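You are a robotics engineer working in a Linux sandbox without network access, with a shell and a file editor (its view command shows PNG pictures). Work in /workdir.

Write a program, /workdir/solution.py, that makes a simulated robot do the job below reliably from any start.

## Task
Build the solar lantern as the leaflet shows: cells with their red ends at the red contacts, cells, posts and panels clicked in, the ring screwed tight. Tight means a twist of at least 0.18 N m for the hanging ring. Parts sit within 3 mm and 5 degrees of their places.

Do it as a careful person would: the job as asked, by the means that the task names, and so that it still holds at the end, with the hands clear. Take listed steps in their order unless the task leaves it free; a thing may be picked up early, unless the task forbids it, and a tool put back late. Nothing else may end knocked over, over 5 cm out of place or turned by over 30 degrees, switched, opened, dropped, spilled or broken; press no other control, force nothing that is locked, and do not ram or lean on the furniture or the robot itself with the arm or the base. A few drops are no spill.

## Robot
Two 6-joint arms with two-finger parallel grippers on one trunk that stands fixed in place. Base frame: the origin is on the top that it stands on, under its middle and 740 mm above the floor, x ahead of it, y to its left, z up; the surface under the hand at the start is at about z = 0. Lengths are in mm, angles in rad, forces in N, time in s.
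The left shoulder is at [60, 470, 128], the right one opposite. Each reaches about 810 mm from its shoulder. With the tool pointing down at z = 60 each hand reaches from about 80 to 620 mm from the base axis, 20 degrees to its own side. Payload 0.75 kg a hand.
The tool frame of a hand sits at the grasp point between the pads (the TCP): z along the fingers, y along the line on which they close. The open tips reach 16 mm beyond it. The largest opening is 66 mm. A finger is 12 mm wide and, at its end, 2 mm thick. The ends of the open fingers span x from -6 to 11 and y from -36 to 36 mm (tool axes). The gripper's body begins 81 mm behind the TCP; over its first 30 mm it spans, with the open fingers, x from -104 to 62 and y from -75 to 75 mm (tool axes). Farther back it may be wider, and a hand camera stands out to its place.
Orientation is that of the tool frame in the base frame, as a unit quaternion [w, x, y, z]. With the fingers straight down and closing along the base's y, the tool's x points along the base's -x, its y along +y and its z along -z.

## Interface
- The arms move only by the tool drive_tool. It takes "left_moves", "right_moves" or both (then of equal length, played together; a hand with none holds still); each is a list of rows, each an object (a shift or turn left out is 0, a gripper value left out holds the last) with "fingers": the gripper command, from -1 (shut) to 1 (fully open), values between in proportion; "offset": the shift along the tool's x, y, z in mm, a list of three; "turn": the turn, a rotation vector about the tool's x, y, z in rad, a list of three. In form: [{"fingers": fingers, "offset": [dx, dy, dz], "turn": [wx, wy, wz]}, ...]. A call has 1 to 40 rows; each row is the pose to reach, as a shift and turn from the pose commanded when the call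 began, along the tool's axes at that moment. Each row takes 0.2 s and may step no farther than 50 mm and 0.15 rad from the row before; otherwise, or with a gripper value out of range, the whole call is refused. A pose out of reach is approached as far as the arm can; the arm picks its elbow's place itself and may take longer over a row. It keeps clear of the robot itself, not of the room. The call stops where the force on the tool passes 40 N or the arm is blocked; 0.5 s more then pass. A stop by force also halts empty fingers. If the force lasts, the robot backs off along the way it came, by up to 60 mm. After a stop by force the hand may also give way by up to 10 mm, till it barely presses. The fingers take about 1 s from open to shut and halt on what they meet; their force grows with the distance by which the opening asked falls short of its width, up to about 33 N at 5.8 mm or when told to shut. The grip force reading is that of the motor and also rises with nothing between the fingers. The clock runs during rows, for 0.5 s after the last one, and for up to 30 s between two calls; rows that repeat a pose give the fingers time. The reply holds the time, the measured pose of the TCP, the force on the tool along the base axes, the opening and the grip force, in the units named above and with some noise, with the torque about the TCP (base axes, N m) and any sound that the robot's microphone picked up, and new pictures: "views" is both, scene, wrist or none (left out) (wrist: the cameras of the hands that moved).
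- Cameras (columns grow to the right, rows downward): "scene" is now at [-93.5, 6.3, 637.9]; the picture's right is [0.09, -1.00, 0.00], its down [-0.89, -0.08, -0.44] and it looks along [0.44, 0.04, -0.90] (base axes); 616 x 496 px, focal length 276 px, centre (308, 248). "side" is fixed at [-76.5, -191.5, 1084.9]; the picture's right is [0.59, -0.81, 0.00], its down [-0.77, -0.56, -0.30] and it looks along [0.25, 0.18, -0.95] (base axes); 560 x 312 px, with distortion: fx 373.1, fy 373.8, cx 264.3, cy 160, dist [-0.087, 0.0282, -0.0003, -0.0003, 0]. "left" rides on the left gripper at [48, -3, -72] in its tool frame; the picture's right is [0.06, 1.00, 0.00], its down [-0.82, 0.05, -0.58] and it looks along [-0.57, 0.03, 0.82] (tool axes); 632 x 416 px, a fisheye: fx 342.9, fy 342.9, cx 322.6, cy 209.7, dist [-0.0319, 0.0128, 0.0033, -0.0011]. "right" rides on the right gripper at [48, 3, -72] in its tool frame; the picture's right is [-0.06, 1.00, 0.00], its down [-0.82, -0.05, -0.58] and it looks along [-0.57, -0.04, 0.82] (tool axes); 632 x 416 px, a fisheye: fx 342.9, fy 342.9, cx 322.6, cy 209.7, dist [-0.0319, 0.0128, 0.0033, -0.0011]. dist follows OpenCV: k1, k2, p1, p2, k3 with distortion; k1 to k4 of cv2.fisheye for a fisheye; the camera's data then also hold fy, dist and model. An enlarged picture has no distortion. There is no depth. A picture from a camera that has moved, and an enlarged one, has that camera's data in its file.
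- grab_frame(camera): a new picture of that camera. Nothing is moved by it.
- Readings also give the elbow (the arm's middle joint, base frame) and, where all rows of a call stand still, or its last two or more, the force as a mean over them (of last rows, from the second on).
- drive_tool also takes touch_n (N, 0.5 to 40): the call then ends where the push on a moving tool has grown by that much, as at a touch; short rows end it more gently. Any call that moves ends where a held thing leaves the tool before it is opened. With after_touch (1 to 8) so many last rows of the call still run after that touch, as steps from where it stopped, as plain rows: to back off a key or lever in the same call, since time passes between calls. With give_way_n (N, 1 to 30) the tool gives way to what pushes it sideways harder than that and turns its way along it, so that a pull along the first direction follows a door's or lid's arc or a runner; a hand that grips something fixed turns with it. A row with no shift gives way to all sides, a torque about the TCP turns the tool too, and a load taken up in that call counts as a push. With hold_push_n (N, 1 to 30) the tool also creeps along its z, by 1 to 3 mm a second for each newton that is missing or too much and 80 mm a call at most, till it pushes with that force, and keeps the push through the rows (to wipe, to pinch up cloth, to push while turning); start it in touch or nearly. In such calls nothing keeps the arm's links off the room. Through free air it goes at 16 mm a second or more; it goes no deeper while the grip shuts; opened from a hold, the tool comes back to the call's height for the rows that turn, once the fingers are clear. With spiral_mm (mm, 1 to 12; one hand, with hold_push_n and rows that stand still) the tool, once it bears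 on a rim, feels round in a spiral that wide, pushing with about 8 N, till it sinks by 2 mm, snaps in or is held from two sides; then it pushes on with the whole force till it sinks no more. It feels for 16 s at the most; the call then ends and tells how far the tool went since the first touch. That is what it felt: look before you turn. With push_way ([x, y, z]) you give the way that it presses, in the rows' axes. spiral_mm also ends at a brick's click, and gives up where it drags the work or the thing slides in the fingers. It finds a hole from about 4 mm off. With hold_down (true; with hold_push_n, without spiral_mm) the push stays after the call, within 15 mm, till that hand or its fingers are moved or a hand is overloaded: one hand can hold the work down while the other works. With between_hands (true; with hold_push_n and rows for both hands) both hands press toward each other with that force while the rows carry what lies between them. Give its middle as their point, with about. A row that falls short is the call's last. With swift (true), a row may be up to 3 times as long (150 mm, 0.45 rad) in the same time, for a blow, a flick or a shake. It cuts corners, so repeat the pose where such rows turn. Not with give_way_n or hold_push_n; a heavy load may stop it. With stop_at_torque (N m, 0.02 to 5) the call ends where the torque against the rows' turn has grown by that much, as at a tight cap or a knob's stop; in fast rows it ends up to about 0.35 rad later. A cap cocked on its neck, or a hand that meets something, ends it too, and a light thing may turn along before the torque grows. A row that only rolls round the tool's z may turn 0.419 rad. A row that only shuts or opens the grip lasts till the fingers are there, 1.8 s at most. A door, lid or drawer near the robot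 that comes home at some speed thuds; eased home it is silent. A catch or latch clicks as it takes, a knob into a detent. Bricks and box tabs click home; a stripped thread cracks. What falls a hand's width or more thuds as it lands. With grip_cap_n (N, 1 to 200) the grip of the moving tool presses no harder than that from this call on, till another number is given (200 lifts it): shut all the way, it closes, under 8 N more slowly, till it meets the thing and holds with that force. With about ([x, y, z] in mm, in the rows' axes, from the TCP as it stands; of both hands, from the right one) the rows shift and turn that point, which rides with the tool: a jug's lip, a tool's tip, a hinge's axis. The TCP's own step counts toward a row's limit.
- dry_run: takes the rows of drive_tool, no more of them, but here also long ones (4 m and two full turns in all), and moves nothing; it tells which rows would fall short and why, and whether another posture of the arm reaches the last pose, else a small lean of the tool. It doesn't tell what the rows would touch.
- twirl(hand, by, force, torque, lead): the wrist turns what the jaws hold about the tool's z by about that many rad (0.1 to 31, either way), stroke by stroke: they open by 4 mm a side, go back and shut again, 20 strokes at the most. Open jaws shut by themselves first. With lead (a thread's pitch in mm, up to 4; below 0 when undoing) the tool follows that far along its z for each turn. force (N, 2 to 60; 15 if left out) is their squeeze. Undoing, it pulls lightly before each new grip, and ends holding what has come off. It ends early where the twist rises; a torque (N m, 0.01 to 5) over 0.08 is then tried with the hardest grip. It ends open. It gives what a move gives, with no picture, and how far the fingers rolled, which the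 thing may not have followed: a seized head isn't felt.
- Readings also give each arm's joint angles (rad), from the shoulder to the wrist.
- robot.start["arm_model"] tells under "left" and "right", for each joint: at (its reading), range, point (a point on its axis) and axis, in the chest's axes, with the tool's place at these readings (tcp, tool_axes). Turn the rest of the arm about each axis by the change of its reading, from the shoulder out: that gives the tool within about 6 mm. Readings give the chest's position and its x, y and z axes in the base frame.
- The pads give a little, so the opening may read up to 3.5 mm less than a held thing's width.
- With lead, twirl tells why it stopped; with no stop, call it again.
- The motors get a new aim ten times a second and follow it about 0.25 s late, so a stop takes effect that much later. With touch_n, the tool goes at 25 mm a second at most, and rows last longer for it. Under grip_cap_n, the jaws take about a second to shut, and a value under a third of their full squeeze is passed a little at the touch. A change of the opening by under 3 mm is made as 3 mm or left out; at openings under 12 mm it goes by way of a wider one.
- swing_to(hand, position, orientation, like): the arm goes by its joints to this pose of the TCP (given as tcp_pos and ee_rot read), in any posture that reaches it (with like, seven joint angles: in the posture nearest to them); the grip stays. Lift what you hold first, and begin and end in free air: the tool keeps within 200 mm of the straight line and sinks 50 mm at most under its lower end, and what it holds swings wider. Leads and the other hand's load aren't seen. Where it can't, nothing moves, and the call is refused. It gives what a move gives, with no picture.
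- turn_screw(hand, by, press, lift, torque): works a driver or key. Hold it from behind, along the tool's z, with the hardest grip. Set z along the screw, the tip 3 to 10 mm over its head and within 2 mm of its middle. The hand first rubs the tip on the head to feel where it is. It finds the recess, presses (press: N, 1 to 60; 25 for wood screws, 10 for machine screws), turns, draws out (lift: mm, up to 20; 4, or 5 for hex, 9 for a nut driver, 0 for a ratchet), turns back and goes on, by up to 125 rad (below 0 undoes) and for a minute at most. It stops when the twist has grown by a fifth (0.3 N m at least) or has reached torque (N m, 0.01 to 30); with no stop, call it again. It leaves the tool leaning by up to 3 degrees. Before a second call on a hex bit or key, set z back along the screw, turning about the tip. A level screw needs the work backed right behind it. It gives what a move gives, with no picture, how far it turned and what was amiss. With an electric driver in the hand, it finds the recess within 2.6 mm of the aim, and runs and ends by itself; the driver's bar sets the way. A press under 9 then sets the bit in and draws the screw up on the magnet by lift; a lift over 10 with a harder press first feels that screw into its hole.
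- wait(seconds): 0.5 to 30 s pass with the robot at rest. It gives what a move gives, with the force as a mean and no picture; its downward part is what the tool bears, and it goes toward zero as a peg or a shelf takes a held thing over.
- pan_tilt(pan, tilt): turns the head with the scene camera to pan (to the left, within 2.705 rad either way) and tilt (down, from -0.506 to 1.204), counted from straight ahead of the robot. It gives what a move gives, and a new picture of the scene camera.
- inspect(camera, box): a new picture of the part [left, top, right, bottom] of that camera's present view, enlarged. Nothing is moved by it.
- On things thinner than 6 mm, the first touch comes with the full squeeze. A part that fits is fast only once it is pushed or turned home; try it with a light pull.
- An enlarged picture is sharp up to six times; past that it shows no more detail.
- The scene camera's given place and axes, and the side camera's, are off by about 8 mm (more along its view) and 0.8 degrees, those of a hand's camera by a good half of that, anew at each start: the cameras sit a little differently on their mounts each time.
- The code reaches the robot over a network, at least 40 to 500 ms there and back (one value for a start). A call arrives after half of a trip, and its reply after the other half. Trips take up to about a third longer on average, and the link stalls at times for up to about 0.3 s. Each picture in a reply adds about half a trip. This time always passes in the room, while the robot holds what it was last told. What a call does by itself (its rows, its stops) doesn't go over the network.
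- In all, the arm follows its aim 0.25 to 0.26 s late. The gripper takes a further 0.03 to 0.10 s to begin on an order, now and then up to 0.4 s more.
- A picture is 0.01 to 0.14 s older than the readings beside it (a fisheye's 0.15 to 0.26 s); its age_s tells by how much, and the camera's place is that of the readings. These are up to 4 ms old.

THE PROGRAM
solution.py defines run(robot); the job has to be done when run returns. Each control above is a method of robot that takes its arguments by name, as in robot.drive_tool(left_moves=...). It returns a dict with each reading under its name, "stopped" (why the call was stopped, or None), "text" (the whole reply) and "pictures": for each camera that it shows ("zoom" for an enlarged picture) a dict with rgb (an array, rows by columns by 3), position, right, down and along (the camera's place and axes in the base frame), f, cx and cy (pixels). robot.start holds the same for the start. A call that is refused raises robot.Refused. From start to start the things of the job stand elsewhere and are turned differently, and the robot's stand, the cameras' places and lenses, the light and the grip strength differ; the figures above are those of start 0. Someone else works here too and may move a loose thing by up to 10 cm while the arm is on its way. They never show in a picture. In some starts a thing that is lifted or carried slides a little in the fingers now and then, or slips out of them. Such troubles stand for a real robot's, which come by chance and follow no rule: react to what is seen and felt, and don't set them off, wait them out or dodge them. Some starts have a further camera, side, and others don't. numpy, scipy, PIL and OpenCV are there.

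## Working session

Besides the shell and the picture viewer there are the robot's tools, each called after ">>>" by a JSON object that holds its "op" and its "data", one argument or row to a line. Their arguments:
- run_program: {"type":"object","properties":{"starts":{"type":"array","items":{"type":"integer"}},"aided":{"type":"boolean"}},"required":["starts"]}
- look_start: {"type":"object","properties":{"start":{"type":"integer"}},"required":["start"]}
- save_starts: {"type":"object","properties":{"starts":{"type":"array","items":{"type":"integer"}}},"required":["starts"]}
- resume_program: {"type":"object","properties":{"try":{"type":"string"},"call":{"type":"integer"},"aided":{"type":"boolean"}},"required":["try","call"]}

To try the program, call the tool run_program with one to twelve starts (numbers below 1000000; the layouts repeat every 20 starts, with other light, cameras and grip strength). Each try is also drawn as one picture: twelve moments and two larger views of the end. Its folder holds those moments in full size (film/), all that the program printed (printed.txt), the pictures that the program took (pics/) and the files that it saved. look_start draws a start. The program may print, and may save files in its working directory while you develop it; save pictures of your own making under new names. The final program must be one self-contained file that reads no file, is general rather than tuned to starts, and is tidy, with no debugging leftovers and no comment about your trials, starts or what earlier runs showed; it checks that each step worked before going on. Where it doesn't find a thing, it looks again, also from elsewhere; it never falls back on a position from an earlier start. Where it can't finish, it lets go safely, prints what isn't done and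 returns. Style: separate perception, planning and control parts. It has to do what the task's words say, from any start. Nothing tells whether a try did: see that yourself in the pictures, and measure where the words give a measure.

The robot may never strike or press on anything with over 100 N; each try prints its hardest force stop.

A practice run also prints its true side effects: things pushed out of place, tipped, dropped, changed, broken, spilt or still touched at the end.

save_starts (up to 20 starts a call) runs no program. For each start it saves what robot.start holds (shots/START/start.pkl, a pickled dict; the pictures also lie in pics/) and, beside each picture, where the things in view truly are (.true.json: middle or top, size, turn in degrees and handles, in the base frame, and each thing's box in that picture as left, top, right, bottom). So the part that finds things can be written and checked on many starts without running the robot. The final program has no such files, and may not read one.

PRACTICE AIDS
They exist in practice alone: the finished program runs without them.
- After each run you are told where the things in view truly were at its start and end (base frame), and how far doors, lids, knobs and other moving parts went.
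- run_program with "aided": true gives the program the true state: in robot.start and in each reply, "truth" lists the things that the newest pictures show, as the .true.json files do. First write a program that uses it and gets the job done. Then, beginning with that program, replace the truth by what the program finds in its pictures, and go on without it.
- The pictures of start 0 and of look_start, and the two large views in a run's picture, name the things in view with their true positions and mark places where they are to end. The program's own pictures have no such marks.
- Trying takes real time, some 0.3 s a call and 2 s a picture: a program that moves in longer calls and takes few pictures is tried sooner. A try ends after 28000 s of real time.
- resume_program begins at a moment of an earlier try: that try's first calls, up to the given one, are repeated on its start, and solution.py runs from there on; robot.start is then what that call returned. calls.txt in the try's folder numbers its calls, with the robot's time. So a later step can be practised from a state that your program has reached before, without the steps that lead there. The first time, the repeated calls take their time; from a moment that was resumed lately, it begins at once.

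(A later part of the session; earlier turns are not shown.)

```bash
cd /workdir && cat src/e_kin.py
```

```text
# ---------------------------------------------------------------- planning: kinematics

JOINTS = [0, 1, 3, 4, 5, 6]
ELBOW_LIMIT = -548.0    # a wall stands to the right of the work top


class Chain:
    """An arm's six joints as its motors reckon them."""

    def __init__(self, model, chest):
        self.zero = np.array(model["at"])[JOINTS]
        self.limits = np.array(model["range"])[JOINTS]
        self.points = np.array(model["point"])[JOINTS] + chest
        self.axes = unit(np.array(model["axis"])[JOINTS])
        self.tip = Pose(np.add(model["tcp"], chest), from_axes(*model["tool_axes"]))
        self.handedness = np.sign(self.axes[5] @ self.tip.R[:, 2])     # of the last joint, about the tool's z

    def walk(self, q):
        """The joints' axes and points, and the tool's pose."""
        R, shift = np.eye(3), np.zeros(3)
        axes, points = np.empty((6, 3)), np.empty((6, 3))
        for i, angle in enumerate(q - self.zero):
            axes[i], points[i] = R @ self.axes[i], R @ self.points[i] + shift
            R = R @ rot(self.axes[i] * angle)
            shift = points[i] - R @ self.points[i]
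        return axes, points, Pose(shift, R) @ self.tip

    def pose(self, q):
        return self.walk(q)[2]

    def jacobian(self, q, point):
        """How a point that rides with the tool shifts and turns with each joint."""
        axes, points, _ = self.walk(q)
        return np.vstack([np.cross(axes, point - points).T, axes.T])

    def sharpened(self, q, tcp):
        """The joints' coarse readings, changed by as little as makes them agree with the tool's finer one."""
        return q + np.linalg.pinv(self.jacobian(q, np.array(tcp))[:3]) @ (tcp - self.pose(q).p)

    def weight(self, q):
        """The torques, in N m, that the arm's own weight puts on its joints."""
        axes, points, tool = self.walk(q)
        torques = np.zeros(6)
        for newtons, place, carriers in ((6.5, points[2], 2), (2.0, points[4], 3), (7.0, tool([-8, 0, -125]), 6)):
            torques[:carriers] -= newtons * np.cross(axes, place - points)[:carriers, 2] / 1000
        return torques

    def seed(self, pose):
        """Joints that reach toward the pose with the elbow up."""
        foot = self.points[0]
        azimuth = [np.arctan2(p[1] - foot[1], p[0] - foot[0]) for p in (pose([0, 0, -200]), self.points[4])]
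        waist = self.zero[0] + self.axes[0, 2] * wrap(azimuth[0] - azimuth[1], 2 * np.pi)
        q = np.array([waist, 0, 1.6, 0, 1.5, 0])
        axes, _, tool = self.walk(q)
        between = tool.R.T @ pose.R
        q[5] = np.arctan2(between[1, 0] - between[0, 1], between[0, 0] + between[1, 1]) * (axes[5] @ tool.R[:, 2])
        return q

    def solve(self, pose, near=None):
        """The joints for a pose, next to near if that is given; None if there are none."""
        q = self.seed(pose) if near is None else np.array(near, float)
        for _ in range(25):
            axes, points, tool = self.walk(q)
            miss = np.r_[(pose.p - tool.p) / 300, rotvec(pose.R @ tool.R.T)]
            if np.abs(miss).max() < 1e-6:
                return q if near is not None else np.r_[q[:5], wrap(q[5], 2 * np.pi)]
            J = np.vstack([np.cross(axes, tool.p - points).T / 300, axes.T])
            step = np.linalg.solve(J.T @ J + 1e-6 * np.eye(6), J.T @ miss)
            q += step * min(1.0, 0.5 / np.abs(step).max())
        return None


class Hand:
    """Where one gripper truly is: its chain, with the joints' offsets that were found by sight."""

    def __init__(self, side, start):
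        self.side = side
        self.chain = Chain(start["arm_model"][side], np.array(start["chest position"]))
        self.offsets = np.zeros(6)
        self.q, self.width, self.load = self.chain.zero, WIDEST, None
        self.tool = Body(palm_shape())
        self.mount = self.chain.tip.inv() @ camera_pose(start["pictures"][side])
        self.camera = Body(lens_shape(), self.mount, self.tool)
        self.fingers = [Body(finger_shape(s), parent=self.tool) for s in SIDES]
        self.pinch = Body(local=PINCH, parent=self.tool)
        self.bodies = [self.tool, self.camera] + self.fingers
        self.failures = []      # poses in which it has lately failed to take something
        self.update(self.q, WIDEST)

    @property
    def foot(self):
        return self.chain.points[0] * [1, 1, 0]

    @property
    def grip(self):
        """The tool's pose in the frame of the part that it holds."""
        return (self.pinch.local @ self.load.local).inv()

    def update(self, q, width):
        self.q, self.width = q, width
        self.tool.local = self.pose_at(q)
        for s, finger in zip(SIDES, self.fingers):
            finger.local = Pose([0, s * width / 2, 0])

    def hold(self, part, grip):
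        self.load, self.pinch.local = part, PINCH
        part.parent, part.local = self.pinch, PINCH.inv() @ grip.inv()

    def drop(self):
        """The load has gone; till it is seen again it is taken to lie below."""
        part, pose = self.load, self.load.pose
        self.load, part.parent, part.local = None, None, flat(*pose.p[:2], part.kind.rest, pose.yaw)

    def pose_at(self, q):
        return self.chain.pose(q + self.offsets)

    def joints_for(self, pose, near=None):
        """The motor angles that put the tool at this pose, or None."""
        true = self.chain.solve(pose, None if near is None else near + self.offsets)
        return None if true is None else true - self.offsets

    def leeway(self, q):
        """How far, in rad, a posture is from the joints' limits, a straight elbow or wrist, the wall and the mast."""
        if q is None:
            return -1.0
        points, limits = self.chain.walk(q + self.offsets)[1], self.chain.limits
        forearm = np.linspace(points[2], points[4], 5)
        mast = np.linalg.norm(np.cross(forearm - MAST.p, MAST.R[:, 2]), axis=1).min()
        spare = min(points[2][1] - ELBOW_LIMIT, mast - 110)
        return min(*(q - limits[:, 0]), *(limits[:, 1] - q), (q[2] - 0.4) / 3, q[4] - 0.3, spare / 300)

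    def reaches(self, pose):
        """Whether the tool can get to a nearby pose."""
        return self.leeway(self.joints_for(pose, self.q)) > -0.04

    def pieces(self, pose, width=None, loaded=True):
        """The shapes and poses of the gripper, and of its load, with the tool at this pose."""
        width = self.width if width is None else width
        pieces = [(self.tool.shape, pose), (self.camera.shape, pose @ self.camera.local)]
        pieces += [(finger.shape, pose @ Pose([0, s * width / 2, 0])) for s, finger in zip(SIDES, self.fingers)]
        if loaded and self.load:
            pieces.append((self.load.shape, pose @ self.grip.inv()))
        return pieces

    def imagined(self, pose, width, part=None, grip=None):
        """A copy of this hand at another pose, to plan with."""
        ghost = copy.copy(self)
        ghost.q, ghost.width = self.joints_for(pose), width
        ghost.pinch, ghost.load = Body(), part and Body(part.shape, grip.inv())
        return ghost

    def azimuth(self, point):
        """The direction, in degrees, from the shoulder to a point."""
        return np.degrees(np.arctan2(point[1] - self.foot[1], point[0] - self.foot[0]))


# ---------------------------------------------------------------- planning: room, routes and grips

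FOOT_RIM = 118.0
WORK_PLACE = np.array([205.0, 25.0, BASE.rest])
SLACK = 2.5     # how far the jaws open to let go
SIDESTEPS = [np.zeros(3)] + [rot_z(a) @ [r, 0, 0] for r in (25, 55, 110) for a in (180, 135, -135, 0, 90, -90, 45, -45)]


class Room:
    """Everything that a hand has to keep clear of."""

    def __init__(self, bodies):
        self.things = [(body.shape, body.pose.inv(), body.centre, body.pose(body.shape.skin)) for body in bodies]

    def clearance(self, pieces, enough=15.0):
        least = enough
        for shape, pose in pieces:
            corners, centre, into_piece = pose(shape.vertices), pose(shape.centre), pose.inv()
            low, high = corners.min(0) - enough, corners.max(0) + enough
            least = min(least, corners[:, 2].min())
            for other, into_other, middle, skin in self.things:
                if np.linalg.norm(middle - centre) < shape.radius + other.radius + enough:
                    near = skin[((skin > low) & (skin < high)).all(1)]
                    if len(near):
                        least = min(least, shape.clearance(into_piece(near)).min())
                    least = min(least, other.clearance(into_other(corners)).min())
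        return least


def stride(a, b):
    """The length of a step between two poses, with a turn counted at 200 mm a radian."""
    distance, angle = gap(a, b)
    return max(distance, 200 * np.radians(angle))


def straight(hand, q, goal):
    """Postures along a straight line from posture q to a pose; None if it leaves the arm's reach."""
    start, path = hand.pose_at(q), [q]
    for share in np.linspace(0, 1, int(stride(start, goal) / 8) + 2)[1:]:
        path.append(hand.joints_for(start.toward(goal, share), path[-1]))
        if path[-1] is None:
            return None
    return path


def plan_route(hand, room, goal):
    """Postures from the present one to the goal, with as wide a berth as can be had; None if there are none."""
    return next(filter(None, (route_over(hand, room, goal, margin) for margin in (12.0, 7.0, 4.0))), None)


def route_over(hand, room, goal, margin):
    """Up as far as need be, across, and down."""
    ends = [hand.q, hand.joints_for(goal)]
    if hand.leeway(ends[1]) < 0:
        return None
    poses = [hand.pose_at(q) for q in ends]

    def clear(path, wanted):
        return (all(hand.leeway(q) > min(0, hand.leeway(hand.q)) - 0.02 for q in path)
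                and all(room.clearance(hand.pieces(hand.pose_at(q))) >= wanted for q in path))

    def climb(q, pose, height):
        least = min(margin, room.clearance(hand.pieces(pose)) - 1.5)
        for aside in SIDESTEPS:
            above = pose.shifted(rot_z(hand.azimuth(pose.p)) @ aside).raised(max(0, height - pose.p[2]))
            if clear([hand.joints_for(above, q)], margin):
                path = straight(hand, q, above)
                if path and clear(path[1:-1], least):
                    return path
        return None

    lowest = min(pose.p[2] for pose in poses)
    for height in np.arange(lowest, max(lowest + 100, 360), 25):
        up = climb(ends[0], poses[0], height)
        down = up and climb(ends[1], poses[1], height)
        if down:
            count = int(np.abs(down[-1] - up[-1]) @ [30, 25, 20, 12, 12, 7]) + 3
            across = list(np.linspace(up[-1], down[-1], count))
            if clear(across, margin - 1):
                return up + across[1:-1] + down[::-1]
    return None


def ease(hand, room, stations, brush=0.0):
    """How well the hand fits at each (pose, opening) of a list: more is better, below 0 it doesn't.

    It may brush things by so many mm."""
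    q, leeway = None, 0.25
    for pose, _ in stations:
        q = hand.joints_for(pose, q)
        leeway = min(leeway, hand.leeway(q))
        if leeway < 0.02 - 0.008 * brush:
            return -1.0
    clearance = brush + min(room.clearance(hand.pieces(pose, width, loaded=False), 8.0) for pose, width in stations)
    return -1.0 if clearance < 0.2 else 1 + np.sqrt(clearance) + 4 * leeway - 0.15 * abs(q[3]) - 0.05 * abs(q[5])


def headroom(room, part):
    """How far a part has to rise to be clear of everything."""
    return next((h for h in range(0, 160, 10) if room.clearance([(part.shape, part.pose.raised(h))]) > 4), 0)


def way_out(hand, part):
    """The tool's poses that lift a part. One that lies under the rim of the arm's foot is tipped up and drawn out first."""
    tool, skin = hand.tool.pose, part.pose(part.shape.skin)
    reach = np.linalg.norm(skin[:, :2] - hand.foot[:2], axis=1)
    if reach.min() > FOOT_RIM or skin[:, 2].max() > 35:
        return [tool.raised(25)]
    along = unit(part.pose.R[:, 0] * [1, 1, 0])
    along *= np.sign(along @ (part.centre - hand.foot))
    heel = Pose(skin[reach.argmin()])
    turn = np.cross(along, [0, 0, 1]) * 8 / (along @ (tool(FINGERTIP) - heel.p))
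    tipped = (heel @ Pose(R=rot(turn)) @ heel.inv() @ tool).raised(2)
    drawn = tipped.shifted(along * (FOOT_RIM - reach.min() + 2))
    return [tipped, drawn, Pose(drawn.p, tool.R).raised(20)]


def backed(pose, distance):
    return pose @ Pose([0, 0, -distance])


def widest(hand, room, least):
    """How far the jaws can open where they are."""
    return next((w for w in np.arange(WIDEST, least, -6) if room.clearance(hand.pieces(hand.tool.pose, w)) > 5), least)


def taking(kind, tool):
    """The (pose, opening) pairs that a hand goes through to take a part."""
    wide = min(kind.width + 12, WIDEST)
    return [(tool, wide), (tool.raised(25), kind.width), (backed(tool, 20), wide), (backed(tool, 45), WIDEST)]


def putting(kind, tool, entry):
    loose = kind.width + SLACK
    return [(tool, loose), (backed(tool, 15), loose), (backed(tool, 40), loose), (tool.raised(entry + kind.hover), kind.width)]


def ranked(hand, room, options, brush=0.0):
    """Those of the (choice, stations) options that fit, as (ease, choice), the easiest first."""
    eased = [(ease(hand, room, stations, brush), choice) for choice, stations in options]
    return sorted([entry for entry in eased if entry[0] >= 0], key=lambda entry: -entry[0])


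def ways_to_put(hand, room, kind, grip, place, entry, brush=0.0):
    """The poses in which a part, so gripped, can be put in a place."""
    poses = [place @ Pose(R=R) for R in kind.alike]
    return ranked(hand, room, [(pose, putting(kind, pose @ grip, entry)) for pose in poses], brush)


@dataclass
class Grasp:
    hand: Hand
    grip: Pose      # the tool in the part's frame
    take: Pose      # the turn that relabels the part's frame before it is taken
    put: Pose       # where the part is to end


def ways_to_take(hand, room, part, grips):
    """For each of the grips that a hand can get on a part: (grip, ease, the turn that relabels the part's frame)."""
    def options(grip):
        tools = [(Pose(R=R), part.pose @ Pose(R=R) @ grip) for R in part.kind.alike]
        return [(turn, taking(part.kind, tool)) for turn, tool in tools if all(stride(tool, old) > 30 for old in hand.failures)]

    best = [(grip, ranked(hand, room, options(grip))) for grip in grips]
    return [(grip, *takes[0]) for grip, takes in best if takes]


def plan_grasp(hand, room, part, takes, place, entry):
    """The best of a hand's ways to take a part that also puts it in a place, or None."""
    kind, grasps = part.kind, []
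    for grip, taking_ease, turn in takes:
        for putting_ease, put in ways_to_put(hand, room, kind, grip, place, entry)[:1]:
            awkward = 0.02 * (180 - grip.lean) + 0.1 * np.linalg.norm(grip(FINGERTIP)[:2])
            grasps.append((taking_ease + putting_ease - awkward, Grasp(hand, grip, turn, put)))
    for _, grasp in sorted(grasps, key=lambda entry: -entry[0]):
        lift = max(25, headroom(room, part))
        laden = hand.imagined((part.pose @ grasp.take @ grasp.grip).raised(lift), kind.width, part, grasp.grip)
        if laden.q is not None and plan_route(laden, room, (grasp.put @ grasp.grip).raised(entry + kind.hover)):
            return grasp
    return None


def plan_fitting(hands, room, part, seat):
    """A grasp that takes a part to its seat, or None."""
    nearest = sorted(hands, key=lambda hand: np.linalg.norm(hand.foot - [seat.p, part.pose.p], axis=1).sum())
    kind = part.kind
    grips = kind.spare if part.toppled and kind in (COLUMN, POST) else kind.grips
    grasps = (plan_grasp(hand, room, part, ways_to_take(hand, room, part, grips), seat, kind.entry) for hand in nearest)
    return next(filter(None, grasps), None)


def plan_approach(hand, room, seat):
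    """The seat, turned so that the part in the hand can be brought to it with the most ease; None if it can't."""
    kind = hand.load.kind
    ways = [wound_back(hand, pose) if kind is RING else pose
            for _, pose in ways_to_put(hand, room, kind, hand.grip, seat, kind.entry, 2.0)]
    return next((pose for pose in ways if plan_route(hand, room, pose.raised(kind.entry + kind.hover) @ hand.grip)), None)


def relayings(hands, room, part, grips, rests, spots):
    """The grasps that set a part down on one of the spots, in one of its ways of resting."""
    takes = {hand: ways_to_take(hand, room, part, grips) for hand in hands}
    for spot, hand, rest, turn in itertools.product(spots, hands, rests, (0, 35, -35, 90)):
        grasp = plan_grasp(hand, room, part, takes[hand], flat(*spot, 0, hand.azimuth(spot) + turn) @ rest, 0)
        if grasp:
            yield grasp


def plan_detour(hands, room, part, seat, spots):
    """A grasp that stands a part on one of the spots, from where a new grasp takes it to its seat.

    A spot is preferred from which that works even if the part is set down a little amiss."""
    kind, narrow = part.kind, None
    for grasp in relayings(hands, room, part, kind.grips + kind.spare, kind.upright, spots):
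        if plan_fitting(hands, room, Part(kind, grasp.put), seat):
            if all(plan_fitting(hands, room, Part(kind, grasp.put @ flat(4 * s, 4 * t, 0, 6 * s)), seat) for s in SIDES for t in SIDES):
                return grasp
            narrow = narrow or grasp
    return narrow


def plan_turn(hands, room, part, seat, spots):
    """A grasp that lays a toppled part down anew, so that it can be righted."""
    for grasp in relayings(hands, room, part, part.kind.sideways if part.toppled else [], part.kind.falls, spots[::3]):
        laid = Part(part.kind, grasp.put)
        if plan_fitting(hands, room, laid, seat) or plan_detour(hands, room, laid, seat, spots[::3]):
            return grasp
    return None


def plan_rest(hand, room, spots):
    """A place on one of the spots where the part in the hand can be set down, or None."""
    kind = hand.load.kind
    for rest, spot in itertools.product((kind.upright or [Pose()]) + kind.falls, spots):
        place = flat(*spot, 0, hand.azimuth(spot) if kind.falls else hand.load.pose.yaw) @ rest
        for _, pose in ways_to_put(hand, room, kind, hand.grip, place, 0, 2.0):
            if plan_route(hand, room, pose.raised(10) @ hand.grip):
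                return pose
    return None


def wound_back(hand, place):
    """A round part's place, turned so that the wrist has its whole range left to screw it in."""
    q = hand.joints_for(place @ hand.grip)
    q[5] = -hand.chain.handedness * (hand.chain.limits[5, 1] - 0.2)
    return flat(*place.p, (hand.pose_at(q) @ hand.grip.inv()).yaw)


def plan_push(hand, room, point):
    """The tool's pose that sets the shut fingertips on a point from above, or None."""
    for tilt in (0, 12, 24):
        leans = [rot_z(a) @ rot_y(tilt) @ rot_z(-a) for a in range(0, 360, 45 if tilt else 360)]
        poses = [Pose(point, lean) @ grip(0, 0, hand.azimuth(point) + yaw) for lean in leans for yaw in range(0, 360, 45)]
        for _, pose in ranked(hand, room, [(pose, [(pose.raised(h), 0) for h in (6, 20)]) for pose in poses], -2.5)[:3]:
            if plan_route(hand, room, pose.raised(20)):
                return pose
    return None


def tray_under(parts):
    """The tray that these parts wait on, taken to be a little wider than they stand."""
    corners = corners_of(parts)
    low, high = corners.min(0) - 20, corners.max(0) + 20
    return Body(Shape([block((low[0], high[0]), (low[1], high[1]), (0, TRAY_TOP), "slate")]))


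def berth(points, bodies):
    """How far each point lies from the nearest of the bodies."""
    return np.min([body.shape.clearance(body.pose.inv()(points)) for body in bodies], axis=0)


def bare_spots(part, bodies):
    """Places on the work top with room to set a part down, those near the robot first."""
    grid = np.array([[x, y, 4.0] for x in range(90, 300, 20) for y in range(-200, 201, 20)])
    reach = np.linalg.norm((corners_of([part]) - part.centre)[:, :2], axis=1).max()
    free = (berth(grid, bodies) > max(33, 0.8 * reach + 5)) & (np.linalg.norm(grid - MAST.p, axis=1) > 100)
    return [point[:2] for point in grid[free]]


def plan_stand(base, bodies):
    """Where the lantern had best stand: as near to where both hands work at ease as there is room."""
    footprint = base.shape.skin[base.shape.skin[:, 2] < 5]
    stand = base.pose
    for share in np.linspace(0, 1, 30)[1:]:
        further = base.pose.shifted((WORK_PLACE - base.pose.p) * [share, share, 0])
        if berth(further(footprint), bodies).min() < min(12, berth(stand(footprint), bodies).min()):
            break
        stand = further
    return stand


def gaze(hand, point, yaw, tilt, distance):
    """The tool's pose that shows a point in the camera's free half, just beyond the fingertips."""
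    R = hand_down(yaw, tilt)
    return Pose(point - R @ (hand.camera.local.p * [1, 0, 1] + distance * unit([-0.38, 0, 1])), R)
```

```bash
cd /workdir && cat src/d_find.py; cat x_drop.py f.sh
```

```text
# ---------------------------------------------------------------- perception: cameras and their calibration

TABLE_GREY = np.array([135.0, 140.0, 142.0])


def camera_pose(picture):
    return Pose(picture["position"], from_axes(picture["right"], picture["down"], picture["along"]))


class Camera:
    """One of the robot's cameras, with its colours balanced on the bare table."""

    def __init__(self, link, name, body):
        self.link, self.name, self.body = link, name, body
        self.whole = View(link.robot.start["pictures"][name], body)
        self.gain = np.ones(3)

    def balance(self, around, others):
        view = self.view()
        points = np.array(around) * [1, 1, 0] + np.vstack([circle(r, 0) for r in (80, 95, 110)])
        pixels = view.project(points)
        bare = view.inside(pixels, 3) & (cast(others, self.body.pose.p, view.rays(pixels))[3] < 0)
        if bare.sum() > 10:
            self.gain = self.gain * TABLE_GREY / np.median(view.colours(pixels[bare])[:, 0], axis=0)

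    def view(self, points=None, margin=12):
        """A new picture, enlarged to the given points if that shows them better."""
        box = None
        if points is not None:
            size = np.array([self.whole.width, self.whole.height])
            pixels = np.clip(self.whole.project(points), 0, size)
            middle, half = (pixels.min(0) + pixels.max(0)) / 2, np.maximum(np.ptp(pixels, axis=0) / 2 + margin, 40)
            box = np.r_[np.maximum(middle - half, 0), np.minimum(middle + half, size)].astype(int)
        if box is None or max(box[2:] - box[:2]) > 440:
            picture = self.link.call("grab_frame", camera=self.name)["pictures"][self.name]
        else:
            picture = self.link.call("inspect", camera=self.name, box=box.tolist())["pictures"]["zoom"]
        return View(dict(picture, rgb=picture["rgb"] * self.gain), self.body)


def corners_of(bodies):
    return np.vstack([body.pose(body.shape.vertices) for body in bodies])


@dataclass
class Sighting:
    """A landmark's pose in a camera's frame; hand is None for the scene camera."""
    hand: object
    q: np.ndarray
    landmark: Body
    seen: Pose
    whitening: np.ndarray


class Calibration:
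    """Finds the joints' offsets and the cameras' mounts from sightings of things that lie flat."""

    def __init__(self, hands, scene):
        self.hands, self.scene = hands, scene
        self.given = [hand.mount for hand in hands] + [scene.local]
        self.values = np.zeros(30)
        self.apply(self.values)
        self.sightings, self.tips = [], []

    def add(self, hand, view, landmark, others):
        """Fit a landmark that is closely placed already, and keep what the view says of it."""
        fit = Fit({landmark: spread(30, 30, 4, 4)}, others)
        before = fit.state()
        fit.refine([(view, [landmark])], 0.8)
        covariance = fit.covariance + np.diag(spread(0.25, 0.35, 0.2, 0.08) ** 2)
        self.sightings.append(Sighting(hand, hand and hand.q, landmark, view.camera.pose.inv() @ landmark.pose,
                                       np.linalg.cholesky(np.linalg.inv(covariance)).T))
        fit.restore(before)

    def add_fingers(self, hand):
        """Keep where the hand's camera, as it is mounted now, sees the fingertips."""
        tips = FINGERTIP + [[0, s * WIDEST / 2, 0] for s in SIDES]
        self.tips.append((hand, tips, hand.camera.local.inv()(tips)))

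    def apply(self, values):
        for hand, given, own in zip(self.hands, self.given, values[:24].reshape(2, 12)):
            hand.offsets, hand.camera.local = own[:6], given.nudged(own[6:])
            hand.update(hand.q, hand.width)
        self.scene.local = self.given[2].nudged(values[24:30])

    def solve(self):
        """Returns each sighting's miss, in standard deviations."""
        landmarks = list({s.landmark: None for s in self.sightings})
        starts = [flat(*part.pose.p[:2], part.kind.rest, part.pose.yaw) for part in landmarks]
        arm = np.r_[np.full(6, 0.04), spread(4, 5, 0.5, 0.5)]
        scale = np.r_[arm, arm, spread(8, 14, 0.9, 0.9), np.tile([60, 60, 0.3], len(starts))]

        def misses(scaled):
            values = scaled * scale
            self.apply(values)
            for landmark, start, (x, y, yaw) in zip(landmarks, starts, values[30:].reshape(-1, 3)):
                landmark.place(start.nudged([x, y, 0, 0, 0, yaw]))
            rows = []
            for s in self.sightings:
                eye = s.hand.pose_at(s.q) @ s.hand.camera.local if s.hand else self.scene.pose
                rows.append(s.whitening @ s.landmark.pose.twist_to(eye @ s.seen))
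            rows += [(hand.camera.local(seen) - tips).ravel() / 0.3 for hand, tips, seen in self.tips]
            return np.concatenate(rows + [scaled])

        result = least_squares(misses, np.r_[self.values, np.zeros(3 * len(starts))] / scale,
                               loss="soft_l1", f_scale=2.0, max_nfev=20, ftol=1e-3)
        rest = misses(result.x)
        self.values = (result.x * scale)[:30]
        return np.linalg.norm(rest[:6 * len(self.sightings)].reshape(-1, 6), axis=1) / np.sqrt(6)


# ---------------------------------------------------------------- perception: finding things


class Part(Body):
    def __init__(self, kind, pose):
        super().__init__(kind.shape, pose)
        self.kind = kind

    @property
    def toppled(self):
        return self.pose.lean > 45


def likeness(tones, wanted):
    """From 0 to 1, how like the wanted tones these are."""
    chroma = 0.13 + 0.3 * np.linalg.norm(wanted[..., 1:], axis=-1)
    miss = tones - wanted
    brightness = np.where(miss[..., 0] < 0, 0.42, 0.3)     # shadows darken
    return np.exp(-0.5 * ((miss[..., 0] / brightness) ** 2 + (miss[..., 1:] ** 2).sum(-1) / chroma ** 2))


def filling(view, body, others):
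    """How well the colours inside a body's outline match its paints."""
    pixels = view.project(body.pose(body.shape.vertices))
    low, high = np.maximum(pixels.min(0), 0), np.minimum(pixels.max(0), [view.width - 1, view.height - 1])
    if (high - low).min() < 3:
        return 0.0
    grid = np.stack(np.meshgrid(*np.linspace(low, high, 36).T), -1).reshape(-1, 2)
    eye, rays = view.camera.pose.p, view.rays(grid)
    depth, wanted, spreads, met = cast([body] + [b for b in others if b is not body], eye, rays)
    shown = (met == 0) & (eye[2] + depth * rays[:, 2] > body.shape.rack)
    if shown.sum() < 10:
        return 0.0
    seen, wanted = tone(view.colours(grid[shown])[:, 0]), wanted[shown]
    even = np.abs(seen[:, 0] - wanted[:, 0] - np.median(seen[:, 0] - wanted[:, 0])) < 0.15 * spreads[shown]
    return float(likeness(seen, wanted).mean() * (0.4 + 0.6 * even.mean()))


def in_workspace(points):
    return (points[..., 0] > -60) & (points[..., 0] < 620) & (np.abs(points[..., 1]) < 480)


def yaw_variants(body, angles):
    """Twists that turn a body about the vertical."""
    return [(body, np.r_[0, 0, 0, body.pose.R[2] * np.radians(a)]) for a in angles if a]


def redness(view, part, pose):
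    """How red the picture is where the part's red pieces would be."""
    pieces = [solid.vertices.mean(0) for solid in part.shape.solids if solid.paint in ("red", "rust")]
    return tone(view.colours(view.project(pose(pieces)))[:, 0])[:, 1].mean()


def patches(view, kind, others, astray):
    """The pixels that have a kind's colour and show no known body, and by how much what lies there is raised.

    A part that has gone astray may also lie on one of the broad ones."""
    grid = np.stack(np.meshgrid(np.arange(0, view.width, 4), np.arange(0, view.height, 4)), -1).reshape(-1, 2)
    key = tone(0.85 * np.array(PAINTS[kind.key][:3]))
    grid = grid[(likeness(tone(view.colours(grid)[:, 0]), key) > 0.3) & in_workspace(view.on_level(grid, TRAY_TOP))]
    eye, rays = view.camera.pose.p, view.rays(grid)
    depth, expected, _, met = cast(others, eye, rays)
    broad = np.array([astray and isinstance(body, Part) and body.kind in (BASE, DECK, ROOF) for body in others] + [False])
    free = (met < 0) | (broad[met] & (likeness(expected, key) < 0.25))
    return grid[free], np.where(met < 0, 0, eye[2] + np.minimum(depth, 1e4) * rays[:, 2] - TRAY_TOP)[free]


def sweep(view, kind, rest, others, astray):
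    """Slide a kind's outline, turned every way, over each patch of a view that may show it.

    Returns (score, pose) of the likeliest places."""
    middle = rest(kind.shape.centre * [1, 1, 0] + [0, 0, np.median(kind.shape.skin[:, 2])])
    grid, raised = patches(view, kind, others, astray)
    cells, members, counts = np.unique(grid // (4 * SLIDE), axis=0, return_inverse=True, return_counts=True)
    period = np.clip(kind.period if rest.lean < 1 else 180, 1, 180)
    step = np.clip(900 / np.ptp(rest(kind.shape.vertices), axis=0)[:2].max(), 6, 23)
    found = []
    for cell in np.flatnonzero(counts > 3):
        anchor, lift = (cells[cell] + 0.5) * 4 * SLIDE, np.median(raised[members.ravel() == cell])
        for yaw in np.linspace(-period / 2, period / 2, int(period / step) + 1, endpoint=False):
            def lying_at(pixel):
                return Pose(view.on_level(pixel, middle[2] + lift)[0] - rot_z(yaw) @ middle, rot_z(yaw)) @ rest

            trial = Body(kind.shape, lying_at(anchor))
            for score, shift in Fit({trial: spread()}, []).shifts(view, [trial], 2 * SLIDE, 3)[1]:
                if np.abs(grid - (anchor + shift)).max(1).min() < 14:
                    found.append((score, lying_at(anchor + shift)))
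    return found


def confirm(view, part, others, doubt=0.7, lean=0.3):
    """Fit a part that lies within some millimetres of where it is placed; returns how well it matches."""
    def refined(play):
        return Fit({part: standing(part, 10, doubt, 15, lean)}, others).refine([(view, [part])], play)

    refined(6.0)
    if part.kind.period > 180:
        part.local = max([part.local, part.local @ flat(0, 0, 0, 180)], key=lambda pose: redness(view, part, pose))
    return refined(2.0).support()[0] * np.sqrt(filling(view, part, others))


def standing(part, across, height, yaw, lean=0.3):
    """How far a part that rests on something level may be from where it is believed to be."""
    level = spread(across, height, lean, yaw * (part.kind.period > 0)).reshape(2, 3)
    return np.sqrt(level ** 2 @ part.pose.R ** 2).ravel() + np.radians([0, 0, 0, part.kind.wobble, 0, 0])


def facing(views, body):
    """The view that shows a body nearest to its middle."""
    return min(views, key=lambda view: np.linalg.norm(view.project(body.centre) - [view.width / 2, view.height / 2]))


def overlap(a, b):
    return min(one.shape.clearance(one.pose.inv()(two.pose(two.shape.skin))).min() for one, two in ((a, b), (b, a))) < 2


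def candidates(views, kind, rest, others, doubt, astray, count):
    """The likeliest places of a kind of part that rests in a certain way, as (match, part)."""
    places = [(score, pose, view) for view in views for score, pose in sweep(view, kind, rest, others, astray)]
    tried = []
    for _, pose, view in sorted(places, key=lambda entry: -entry[0]):
        part = Part(kind, pose)
        if (len(tried) < count and view.inside(view.project(corners_of([part]))).mean() > 0.7
                and all(np.linalg.norm(part.centre - other.centre) > (20 if match > 0.55 else 4) for match, other in tried)):
            tried.append((confirm(view, part, others, doubt, 2 if astray else 0.3), part))
    return tried


def find_parts(views, kinds, others, doubt=0.7, astray=False):
    """Look for one part for each entry of kinds; returns those that were found.

    Parts that have gone astray may have toppled, or lie askew."""
    found, missing = [], list(kinds)
    leaflets = [body for body in others if body.shape is LEAFLET.shape]

    def new(part):
        twins = [body for body in others if body.shape is part.shape and np.linalg.norm(body.centre - part.centre) < 20]
        return not any(overlap(part, other) for other in found + leaflets + twins)

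    for _ in range(2):
        tried = [entry for kind in dict.fromkeys(missing)
                 for rest in [flat(0, 0, kind.rest)] + [fall.raised(TRAY_TOP / 2) for fall in kind.falls if astray]
                 for entry in candidates(views, kind, rest, others + found, doubt, astray, 4 + 2 * missing.count(kind))]
        for match, part in sorted(tried, key=lambda entry: -entry[0]):
            if match > part.kind.match and part.kind in missing and new(part):
                missing.remove(part.kind)
                found.append(part)
    return found
import random
DROPS=tuple(random.sample([0,1,2,3,4,5,6,7,8],2)+random.sample([13,14,16,17],1)+[15]); ROWS=(4,17); DEV.armed=False; DEV.dropped=set(); DEV.lost=None
_insert=Builder.insert
def insert(job,hand,seat):
    DEV.armed=job.done in DROPS and job.done not in DEV.dropped and not job.setbacks; DEV.step=job.done
    try: return _insert(job,hand,seat)
    finally: DEV.armed=False
Builder.insert=insert
_call2=Link.call
def call2(self,name,**k):
    side=next((s for s in ('left','right') if s+'_moves' in k),None)
    if DEV.armed and name=='drive_tool' and len(k[side+'_moves'])>16:
        DEV.armed=False; DEV.dropped.add(DEV.step); hand=next(h for h in self.hands if h.side==side)
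        n=random.randint(*ROWS); rows=[dict(r) for r in k[side+'_moves'][:n+1]]
        rows[n-2]['fingers']=min(1,2*(hand.width+7)/WIDEST-1)
        _call2(self,name,**{side+'_moves':rows}); LOG('DROP',hand.load.kind.name,'row',n,ps(hand.load.pose)); DEV.lost=hand.load.kind
        r=_call2(self,name,**{side+'_moves':[{'fingers':-1}]})
        return dict(r,stopped='the held thing left the tool')
    return _call2(self,name,**k)
Link.call=call2
_survey=Bench.survey
def survey(b):
    _survey(b)
    if DEV.lost:
        b.scene.view(); T=DEV.truth or []; T=T['things'] if isinstance(T,dict) else T
        LOG('LANDED',[(x['centre'],x['yaw'],x['tilt'],x['foot_top_z']) for x in T if DEV.lost.name.split()[-1].lower() in x['name'].lower()],'seen',[ps(p.pose) for p in b.loose(DEV.lost)]); DEV.lost=None
Bench.survey=survey
#!/bin/bash
# f.sh RUN FROM TO  : log between "=== STEP FROM " and "=== STEP TO "
awk -v a="=== STEP $2 " -v b="=== STEP $3 " 'index($0,a)&&!f{f=1;print;next} f&&index($0,b){print;exit} f{print}' /workdir/runs/$1*/log.txt | sed 's/; scene.*//; s/  */ /g; s/ [0-9]*s\]/]/; s/\[ /[/g; s/ Room//; s/refine/R/; s/droop\[[^]]*\]//' | grep -v "${4:-XXXX}" | cut -c1-${W:-190}
```

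```bash
cd /workdir && for s in 73 74 75 76 77 78 79 80 81 82 83 84; do echo "== $s"; grep -h "DROP\|LANDED" runs/044_start$s*/log.txt | sed 's/  */ /g' | cut -c1-230; sort runs/044_start$s*/printed.txt | uniq -c | sort -k3 | cut -c1-100 | grep -v "slipped\|left the" | head -8; done
```

```text
== 73
[255 401s] DROP LED column row 8 (293.1,-240.9,115.5 y-28.9 l6.9)
[264 408s] LANDED [([275.0, -300.0, 36.0], -102.0, 0, [8.0, 64.0])] seen ['(274.5,-300.5,7.7 y-12.6 l0.7)']
[428 627s] DROP post row 7 (151.0,119.2,73.0 y84.2 l0.2)
[437 634s] LANDED [([126.0, 351.0, 55.0], -87.0, 0, [9.0, 102.0]), ([128.0, 301.0, 55.0], -87.0, 0, [9.0, 102.0]), ([145.0, 183.0, 55.0], -89.0, 0, [8.0, 101.0]), ([229.0, -29.0, 78.0], -107.0, 0, [31.0, 124.0])] seen ['(128.3,302
      1 Step 11: the wide pane is not seen in the fingers.
      6 Step 11: the wide pane sticks.
      1 done 12 unheard 0
      1 Step 12: the narrow pane is not where it was seen.
      4 Step 13: no narrow pane is to be found.
      4 Step 13: the narrow pane is not where it was seen.
      2 Step 13: there is no way to take the narrow pane to its seat.
== 74
[319 494s] DROP mirror cone row 15 (234.6,-176.4,95.6 y-37.4 l8.2)
[328 502s] LANDED [([229.0, -211.0, 38.0], -18.0, 0, [31.0, 45.0])] seen []
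      1 done 4 unheard 0
      9 Step 5: the mirror cone is not where it was seen.
== 75
[300 469s] DROP mirror cone row 13 (225.5,-123.6,123.3 y139.0 l7.1)
[309 476s] LANDED [([231.0, -174.0, 26.0], -142.0, 2, [19.0, 34.0])] seen []
      1 done 4 unheard 0
      8 Step 5: the mirror cone is not where it was seen.
      1 Step 5: there is no way to take the mirror cone to its seat.
== 76
[251 497s] DROP LED column row 8 (274.1,-261.9,108.6 y119.5 l3.8)
[260 503s] LANDED [([263.0, -307.0, 36.0], -78.0, 0, [8.0, 64.0])] seen ['(265.8,-306.0,7.9 y14.2 l0.3)']
[441 825s] DROP post row 17 (250.5,62.4,61.9 y73.7 l0.1)
[450 833s] LANDED [([119.0, 351.0, 55.0], -89.0, 0, [9.0, 102.0]), ([257.0, 123.0, 10.0], -90.0, 84, [-1.0, 21.0]), ([155.0, -6.0, 78.0], -17.0, 0, [31.0, 124.0]), ([224.0, -26.0, 78.0], -107.0, 0, [31.0, 124.0])] seen ['(119.2,35
[785 1451s] DROP seal row 10 (173.0,-224.0,73.4 y-65.2 l9.0)
[794 1459s] LANDED [([161.0, -262.0, 12.0], -44.0, 0, [8.0, 16.0])] seen ['(163.0,-262.1,7.8 y-0.5 l1.0)']
[876 1624s] DROP ring row 5 (110.1,-57.5,121.5 y-131.3 l0.7)
[885 1633s] LANDED [] seen ['(121.6,-74.1,13.3 y-4.9 l102.6)']
      1 Step 16: the arm was at the end of its reach.
      1 Step 16: there is no free route.
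      1 Step 17: the grip missed the solar panel.
      1 done 18 unheard 0
      1 Step 9: there is no way to take the post to its seat.
== 77
[338 615s] DROP post row 10 (156.7,137.4,184.8 y92.1 l1.0)
[348 623s] LANDED [([118.0, 353.0, 55.0], -86.0, 0, [9.0, 102.0]), ([122.0, 303.0, 55.0], -86.0, 0, [9.0, 102.0]), ([125.0, 254.0, 55.0], -86.0, 0, [9.0, 102.0]), ([189.0, 206.0, 14.0], -92.0, 90, [8.0, 20.0])] seen ['(126.8,252.8
[743 1372s] DROP post row 16 (243.0,72.3,61.5 y86.1 l0.2)
[753 1379s] LANDED [([118.0, 353.0, 55.0], -86.0, 0, [9.0, 102.0]), ([236.0, 148.0, 12.0], -86.0, 82, [-1.0, 24.0]), ([235.0, -20.0, 78.0], -94.0, 0, [31.0, 124.0]), ([163.0, -14.0, 78.0], -95.0, 0, [31.0, 124.0])] seen ['(119.5,3
[1146 2070s] DROP seal row 6 (156.3,-271.2,54.6 y-88.6 l7.8)
[1156 2077s] LANDED [([140.0, -304.0, 12.0], -66.0, 0, [8.0, 16.0])] seen ['(142.1,-305.5,7.8 y-0.5 l0.9)']
[1250 2264s] DROP ring row 12 (131.4,-29.7,163.8 y-152.7 l1.8)
[1259 2273s] LANDED [] seen ['(222.8,-92.1,17.4 y56.6 l102.9)']
      1 Step 15: the seal is not where it was seen.
      2 Step 16: the ring can't be fitted as it is held.
      2 Step 16: the ring can't be taken as planned.
      1 Step 16: the ring is not seen in the fingers.
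      1 Step 17: the solar panel doesn't click.
      1 done 18 unheard 0
      1 Step 5: the mirror cone is not seen in the fingers.
      2 Step 7: the post doesn't click.
== 78
[204 393s] DROP deck row 8 (135.8,-189.0,48.9 y-128.4 l21.7)
[213 402s] LANDED [([123.0, -205.0, 26.0], -110.0, 4, [7.0, 45.0])] seen ['(120.9,-204.0,11.5 y70.2 l4.3)']
[444 795s] DROP post row 8 (178.5,173.5,77.7 y99.9 l0.4)
[453 802s] LANDED [([123.0, 360.0, 55.0], -92.0, 0, [9.0, 102.0]), ([154.0, 225.0, 55.0], -85.0, 0, [8.0, 101.0]), ([188.0, -28.0, 78.0], -72.0, 0, [31.0, 124.0]), ([256.0, -5.0, 78.0], -72.0, 0, [31.0, 124.0])] seen ['(120.4,363.
[880 1512s] DROP ring row 7 (116.9,-72.2,120.4 y-167.5 l3.9)
[889 1521s] LANDED [] seen ['(84.2,-99.5,19.0 y36.6 l95.0)']
      1 Step 11: the wide pane doesn't enter.
      1 done 15 unheard 0
      1 Step 16: the grip missed the ring.
      8 Step 16: the ring is not where it was seen.
== 79
[147 271s] DROP cell row 6 (59.0,223.0,90.1 y-88.1 l1.7)
[156 279s] LANDED [([49.0, 285.0, 19.0], -86.0, 23, [5.0, 33.0]), ([238.0, 24.0, 16.0], -89.0, 7, [5.0, 27.0])] seen ['(48.3,284.7,19.9 y-86.2 l2.3)']
[276 457s] DROP LED column row 4 (265.1,-309.9,89.1 y-142.5 l2.5)
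[285 462s] LANDED [([254.0, -330.0, 36.0], -95.0, 0, [8.0, 64.0])] seen ['(255.5,-329.1,7.8 y-6.3 l1.2)']
[685 1045s] DROP roof row 5 (230.3,-207.7,129.3 y90.5 l0.2)
[693 1052s] LANDED [([230.0, -209.0, 20.0], -89.0, 0, [8.0, 31.0])] seen ['(230.3,-207.7,8.0 y90.5 l0.0)']
[809 1236s] DROP ring row 10 (118.2,-40.6,160.1 y-164.4 l2.8)
[818 1245s] LANDED [] seen ['(96.3,-34.0,15.3 y-67.3 l104.0)']
      1 done 15 unheard 0
      9 Step 16: there is no way to take the ring to its seat.
      1 Step 2: the arm was at the end of its reach.
== 80
[205 368s] DROP deck row 4 (121.1,-206.0,37.8 y72.1 l12.5)
[215 377s] LANDED [([107.0, -212.0, 22.0], -92.0, 0, [8.0, 36.0])] seen ['(106.6,-212.8,7.3 y-91.8 l0.1)']
[405 676s] DROP post row 9 (149.8,180.8,163.9 y94.5 l0.4)
[414 682s] LANDED [([131.0, 351.0, 55.0], -89.0, 0, [9.0, 102.0]), ([132.0, 301.0, 55.0], -89.0, 0, [9.0, 102.0]), ([164.0, 238.0, 14.0], -23.0, 90, [8.0, 20.0]), ([253.0, -2.0, 78.0], -70.0, 0, [31.0, 124.0])] seen ['(132.6,349.8
[723 1170s] DROP roof row 5 (232.0,-211.0,127.8 y89.7 l0.8)
[731 1176s] LANDED [([231.0, -210.0, 20.0], -89.0, 0, [8.0, 31.0])] seen ['(231.6,-211.1,8.0 y89.8 l0.0)']
[847 1364s] DROP ring row 5 (90.4,-63.3,123.0 y176.4 l0.3)
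[856 1373s] LANDED [] seen ['(79.3,-74.0,7.9 y1.6 l1.3)']
      1 done 18 unheard 0
== 81
[127 235s] DROP cell row 13 (102.3,118.6,207.8 y-83.2 l1.5)
[136 242s] LANDED [([39.0, 328.0, 20.0], -88.0, 0, [11.0, 29.0]), ([143.0, 91.0, 9.0], 13.0, 134, [-3.0, 22.0])] seen ['(45.8,329.3,19.9 y-87.9 l0.1)', '(145.7,90.4,19.7 y13.2 l2.1)']
      1 done 0 unheard 0
      9 Step 1: there is no way to take the cell to its seat.
== 82
[126 262s] DROP cell row 6 (26.6,220.8,161.8 y-89.3 l3.7)
[134 270s] LANDED [([33.0, 335.0, 20.0], -90.0, 0, [11.0, 29.0]), ([33.0, 225.0, 20.0], -90.0, 110, [9.0, 31.0])] seen ['(26.9,220.4,20.0 y-89.5 l0.0)', '(24.1,331.3,19.9 y-89.2 l0.1)']
[342 617s] DROP mirror cone row 7 (206.0,-223.7,64.1 y-166.2 l32.2)
[351 624s] LANDED [([202.0, -286.0, 19.0], -109.0, 21, [2.0, 36.0])] seen []
      1 done 4 unheard 0
      9 Step 5: the mirror cone is not where it was seen.
== 83
[236 385s] DROP LED column row 15 (271.9,-163.0,121.0 y166.2 l8.2)
[245 391s] LANDED [([309.0, -214.0, 16.0], 119.0, 100, [-3.0, 36.0])] seen ['(274.3,-218.0,16.4 y103.2 l93.0)']
[534 886s] DROP post row 7 (166.2,205.0,86.5 y88.1 l0.1)
[543 893s] LANDED [([127.0, 352.0, 55.0], -91.0, 0, [9.0, 102.0]), ([144.0, 262.0, 55.0], -92.0, 0, [8.0, 101.0]), ([170.0, -16.0, 78.0], -93.0, 0, [31.0, 124.0]), ([242.0, -20.0, 78.0], -93.0, 0, [31.0, 124.0])] seen ['(123.4,351
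[838 1302s] DROP seal row 13 (168.5,-202.5,83.4 y-49.7 l12.3)
[847 1309s] LANDED [([166.0, -234.0, 12.0], -22.0, 0, [8.0, 16.0])] seen ['(159.7,-235.6,7.8 y-0.5 l1.3)']
[931 1447s] DROP ring row 5 (88.8,-63.8,118.6 y176.8 l0.4)
[940 1456s] LANDED [] seen ['(78.1,-56.0,17.0 y-99.8 l103.5)']
      1 done 15 unheard 0
      1 Step 16: the arm was at the end of its reach.
      4 Step 16: the ring can't be taken as planned.
      4 Step 16: there is no way to take the ring to its seat.
      2 Step 4: the LED column is not where it was seen.
== 84
[205 345s] DROP deck row 13 (188.9,-30.1,164.8 y90.0 l0.1)
[214 353s] LANDED [([175.0, -77.0, 28.0], -90.0, 16, [-1.0, 57.0])] seen ['(175.2,-76.7,12.7 y89.8 l15.7)']
[442 682s] DROP post row 17 (241.0,72.4,59.2 y90.4 l0.1)
[451 689s] LANDED [([129.0, 355.0, 55.0], -88.0, 0, [9.0, 102.0]), ([236.0, 142.0, 11.0], -88.0, 82, [-1.0, 24.0]), ([170.0, -19.0, 78.0], -89.0, 0, [31.0, 124.0]), ([242.0, -18.0, 78.0], -89.0, 0, [31.0, 124.0])] seen ['(131.3,35
[828 1285s] DROP seal row 7 (161.8,-255.9,63.6 y-83.9 l7.1)
[837 1292s] LANDED [([148.0, -292.0, 12.0], -59.0, 0, [8.0, 16.0])] seen ['(146.7,-295.3,7.7 y-0.5 l0.7)']
[918 1430s] DROP ring row 10 (114.7,-37.1,158.7 y-164.4 l0.8)
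[927 1439s] LANDED [] seen ['(87.0,-27.9,12.0 y-3.5 l102.8)']
      1 done 15 unheard 0
      9 Step 16: there is no way to take the ring to its seat.
      1 Step 8: the post is not where it was seen.
```

```bash
cd /workdir && W=200 ./f.sh 044_start74 4r1 4r3 | head -70; cat ov.py | head -30
```

```text
[320] === STEP 4r1 call 320
[320] > recover
[320] > withdraw left
[320] > withdraw right
[322] < travel (340.0,-423.1,240.0 y-170.5 l180.0) miss [-0.07 0.39 1.32][0.02 -0.09 0.12] F[-2.1 0.4 -4.7] w0.0
[322] > find_lantern
[323] track deck [123] 0.95/504 => -0.3 -0.5 0.1 |-0.1 0.2 0.0
[323] > survey
[326] confirm roof 0.58
[326] confirm narrow pane 0.94
[326] confirm wide pane 0.93
[326] confirm wide pane 0.94
[326] confirm solar panel 0.94
[326] confirm narrow pane 0.92
[326] confirm solar panel 0.90
[326] confirm seal 0.82
[326] confirm ring 0.76
[326] confirm mirror cone 0.01
[326] confirm post 0.67
[326] confirm post 0.66
[326] confirm post 0.62
[326] confirm post 0.66
[327] found 0 of 1 [124, 125, 126, 127] 
[328] LANDED [([229.0, -211.0, 38.0], -18.0, 0, [31.0, 45.0])] seen []
[329] confirm mirror cone 0.07
[329] === STEP 4 call 329 real 572 setbacks 1
[329] > install mirror cone (0.0,0.0,107.0 y0.0 l0.0)
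[329] > fetch mirror cone (0.0,0.0,107.0 y0.0 l0.0)
[329] > search mirror cone
[333] found 1 of 1 [128] mirror cone(373.5,-163.8,7.9 y-0.5 l0.4)
[333] > examine mirror cone
[335] > locate right mirror cone
[338] track mirror cone [129, 130] 0.19/28 0.35/10 | 0.31/36 0.04/1 | 0.10/12 0.49/13 | 0.18/28 0.33/9 => 1.2 3.1 -0.0 |0.0 -0.0 -0.0
[338] ! locate the mirror cone is not where it was seen
[338] ! examine the mirror cone is not where it was seen
[338] ! fetch the mirror cone is not where it was seen
[338] ! install the mirror cone is not where it was seen
[338] === STEP 4r2 call 338
[338] > recover
[338] > withdraw left
[338] > withdraw right
[339] < travel (340.0,-423.1,240.0 y-170.5 l180.0) miss [-0.57 0.19 -0.68][-0.07 -0.03 0.38] F[5.7 2.8 0.7] w66.0
[339] > find_lantern
[340] track deck [131] 0.95/506 => -0.2 -0.1 0.1 |-0.1 0.1 0.0
[340] > survey
[343] confirm roof 0.59
[343] confirm narrow pane 0.94
[343] confirm wide pane 0.93
[343] confirm wide pane 0.93
[343] confirm solar panel 0.94
[343] confirm narrow pane 0.93
[343] confirm solar panel 0.90
[343] confirm seal 0.82
[343] confirm ring 0.77
[343] confirm post 0.68
[343] confirm post 0.65
[343] confirm post 0.63
[343] confirm post 0.67
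[344] found 0 of 1 [132, 133, 134, 135] 
[345] confirm mirror cone 0.10
[345] === STEP 4 call 345 real 588 setbacks 2
[345] > install mirror cone (0.0,0.0,107.0 y0.0 l0.0)
[345] > fetch mirror cone (0.0,0.0,107.0 y0.0 l0.0)
[345] > search mirror cone
[349] found 0 of 1 [136] 
[353] found 1 of 1 [137] mirror cone(370.0,-175.0,8.0 y-0.5 l0.4)
[353] > examine mirror cone
[355] > locate right mirror cone
[358] track mirror cone [138, 139] 0.01/3 0.13/7 | 0.26/40 0.44/12 | 0.07/10 0.55/14 | 0.05/12 0.06/3 WIDE => 12.9 12.3 -0.9 |1.4 -0.2 0.0
[358] ! locate the mirror cone is not where it was seen
import sys,numpy as np,cv2
from PIL import Image
run=sys.argv[1]; ns=[]; cols=3; scale=1
for a in sys.argv[2:]:
    if a.startswith('c'): cols=int(a[1:])
    elif a.startswith('s'): scale=float(a[1:])
    elif '-' in a: x,y=map(int,a.split('-')); ns+=list(range(x,y+1))
    else: ns.append(int(a))
import glob
d=glob.glob(f'/workdir/runs/{run}*')[0] if not run.startswith('/') else run
ims=[np.array(Image.open(f'{d}/o/{n:04d}.jpg')) for n in ns]
if scale!=1: ims=[cv2.resize(i,None,fx=scale,fy=scale,interpolation=cv2.INTER_AREA) for i in ims]
h=max(i.shape[0] for i in ims);w=max(i.shape[1] for i in ims)
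W=np.zeros((h*((len(ims)+cols-1)//cols),w*min(cols,len(ims)),3),np.uint8)
for k,i in enumerate(ims): W[h*(k//cols):h*(k//cols)+i.shape[0],w*(k%cols):w*(k%cols)+i.shape[1]]=i
Image.fromarray(W).save('/workdir/v/a.png')
```

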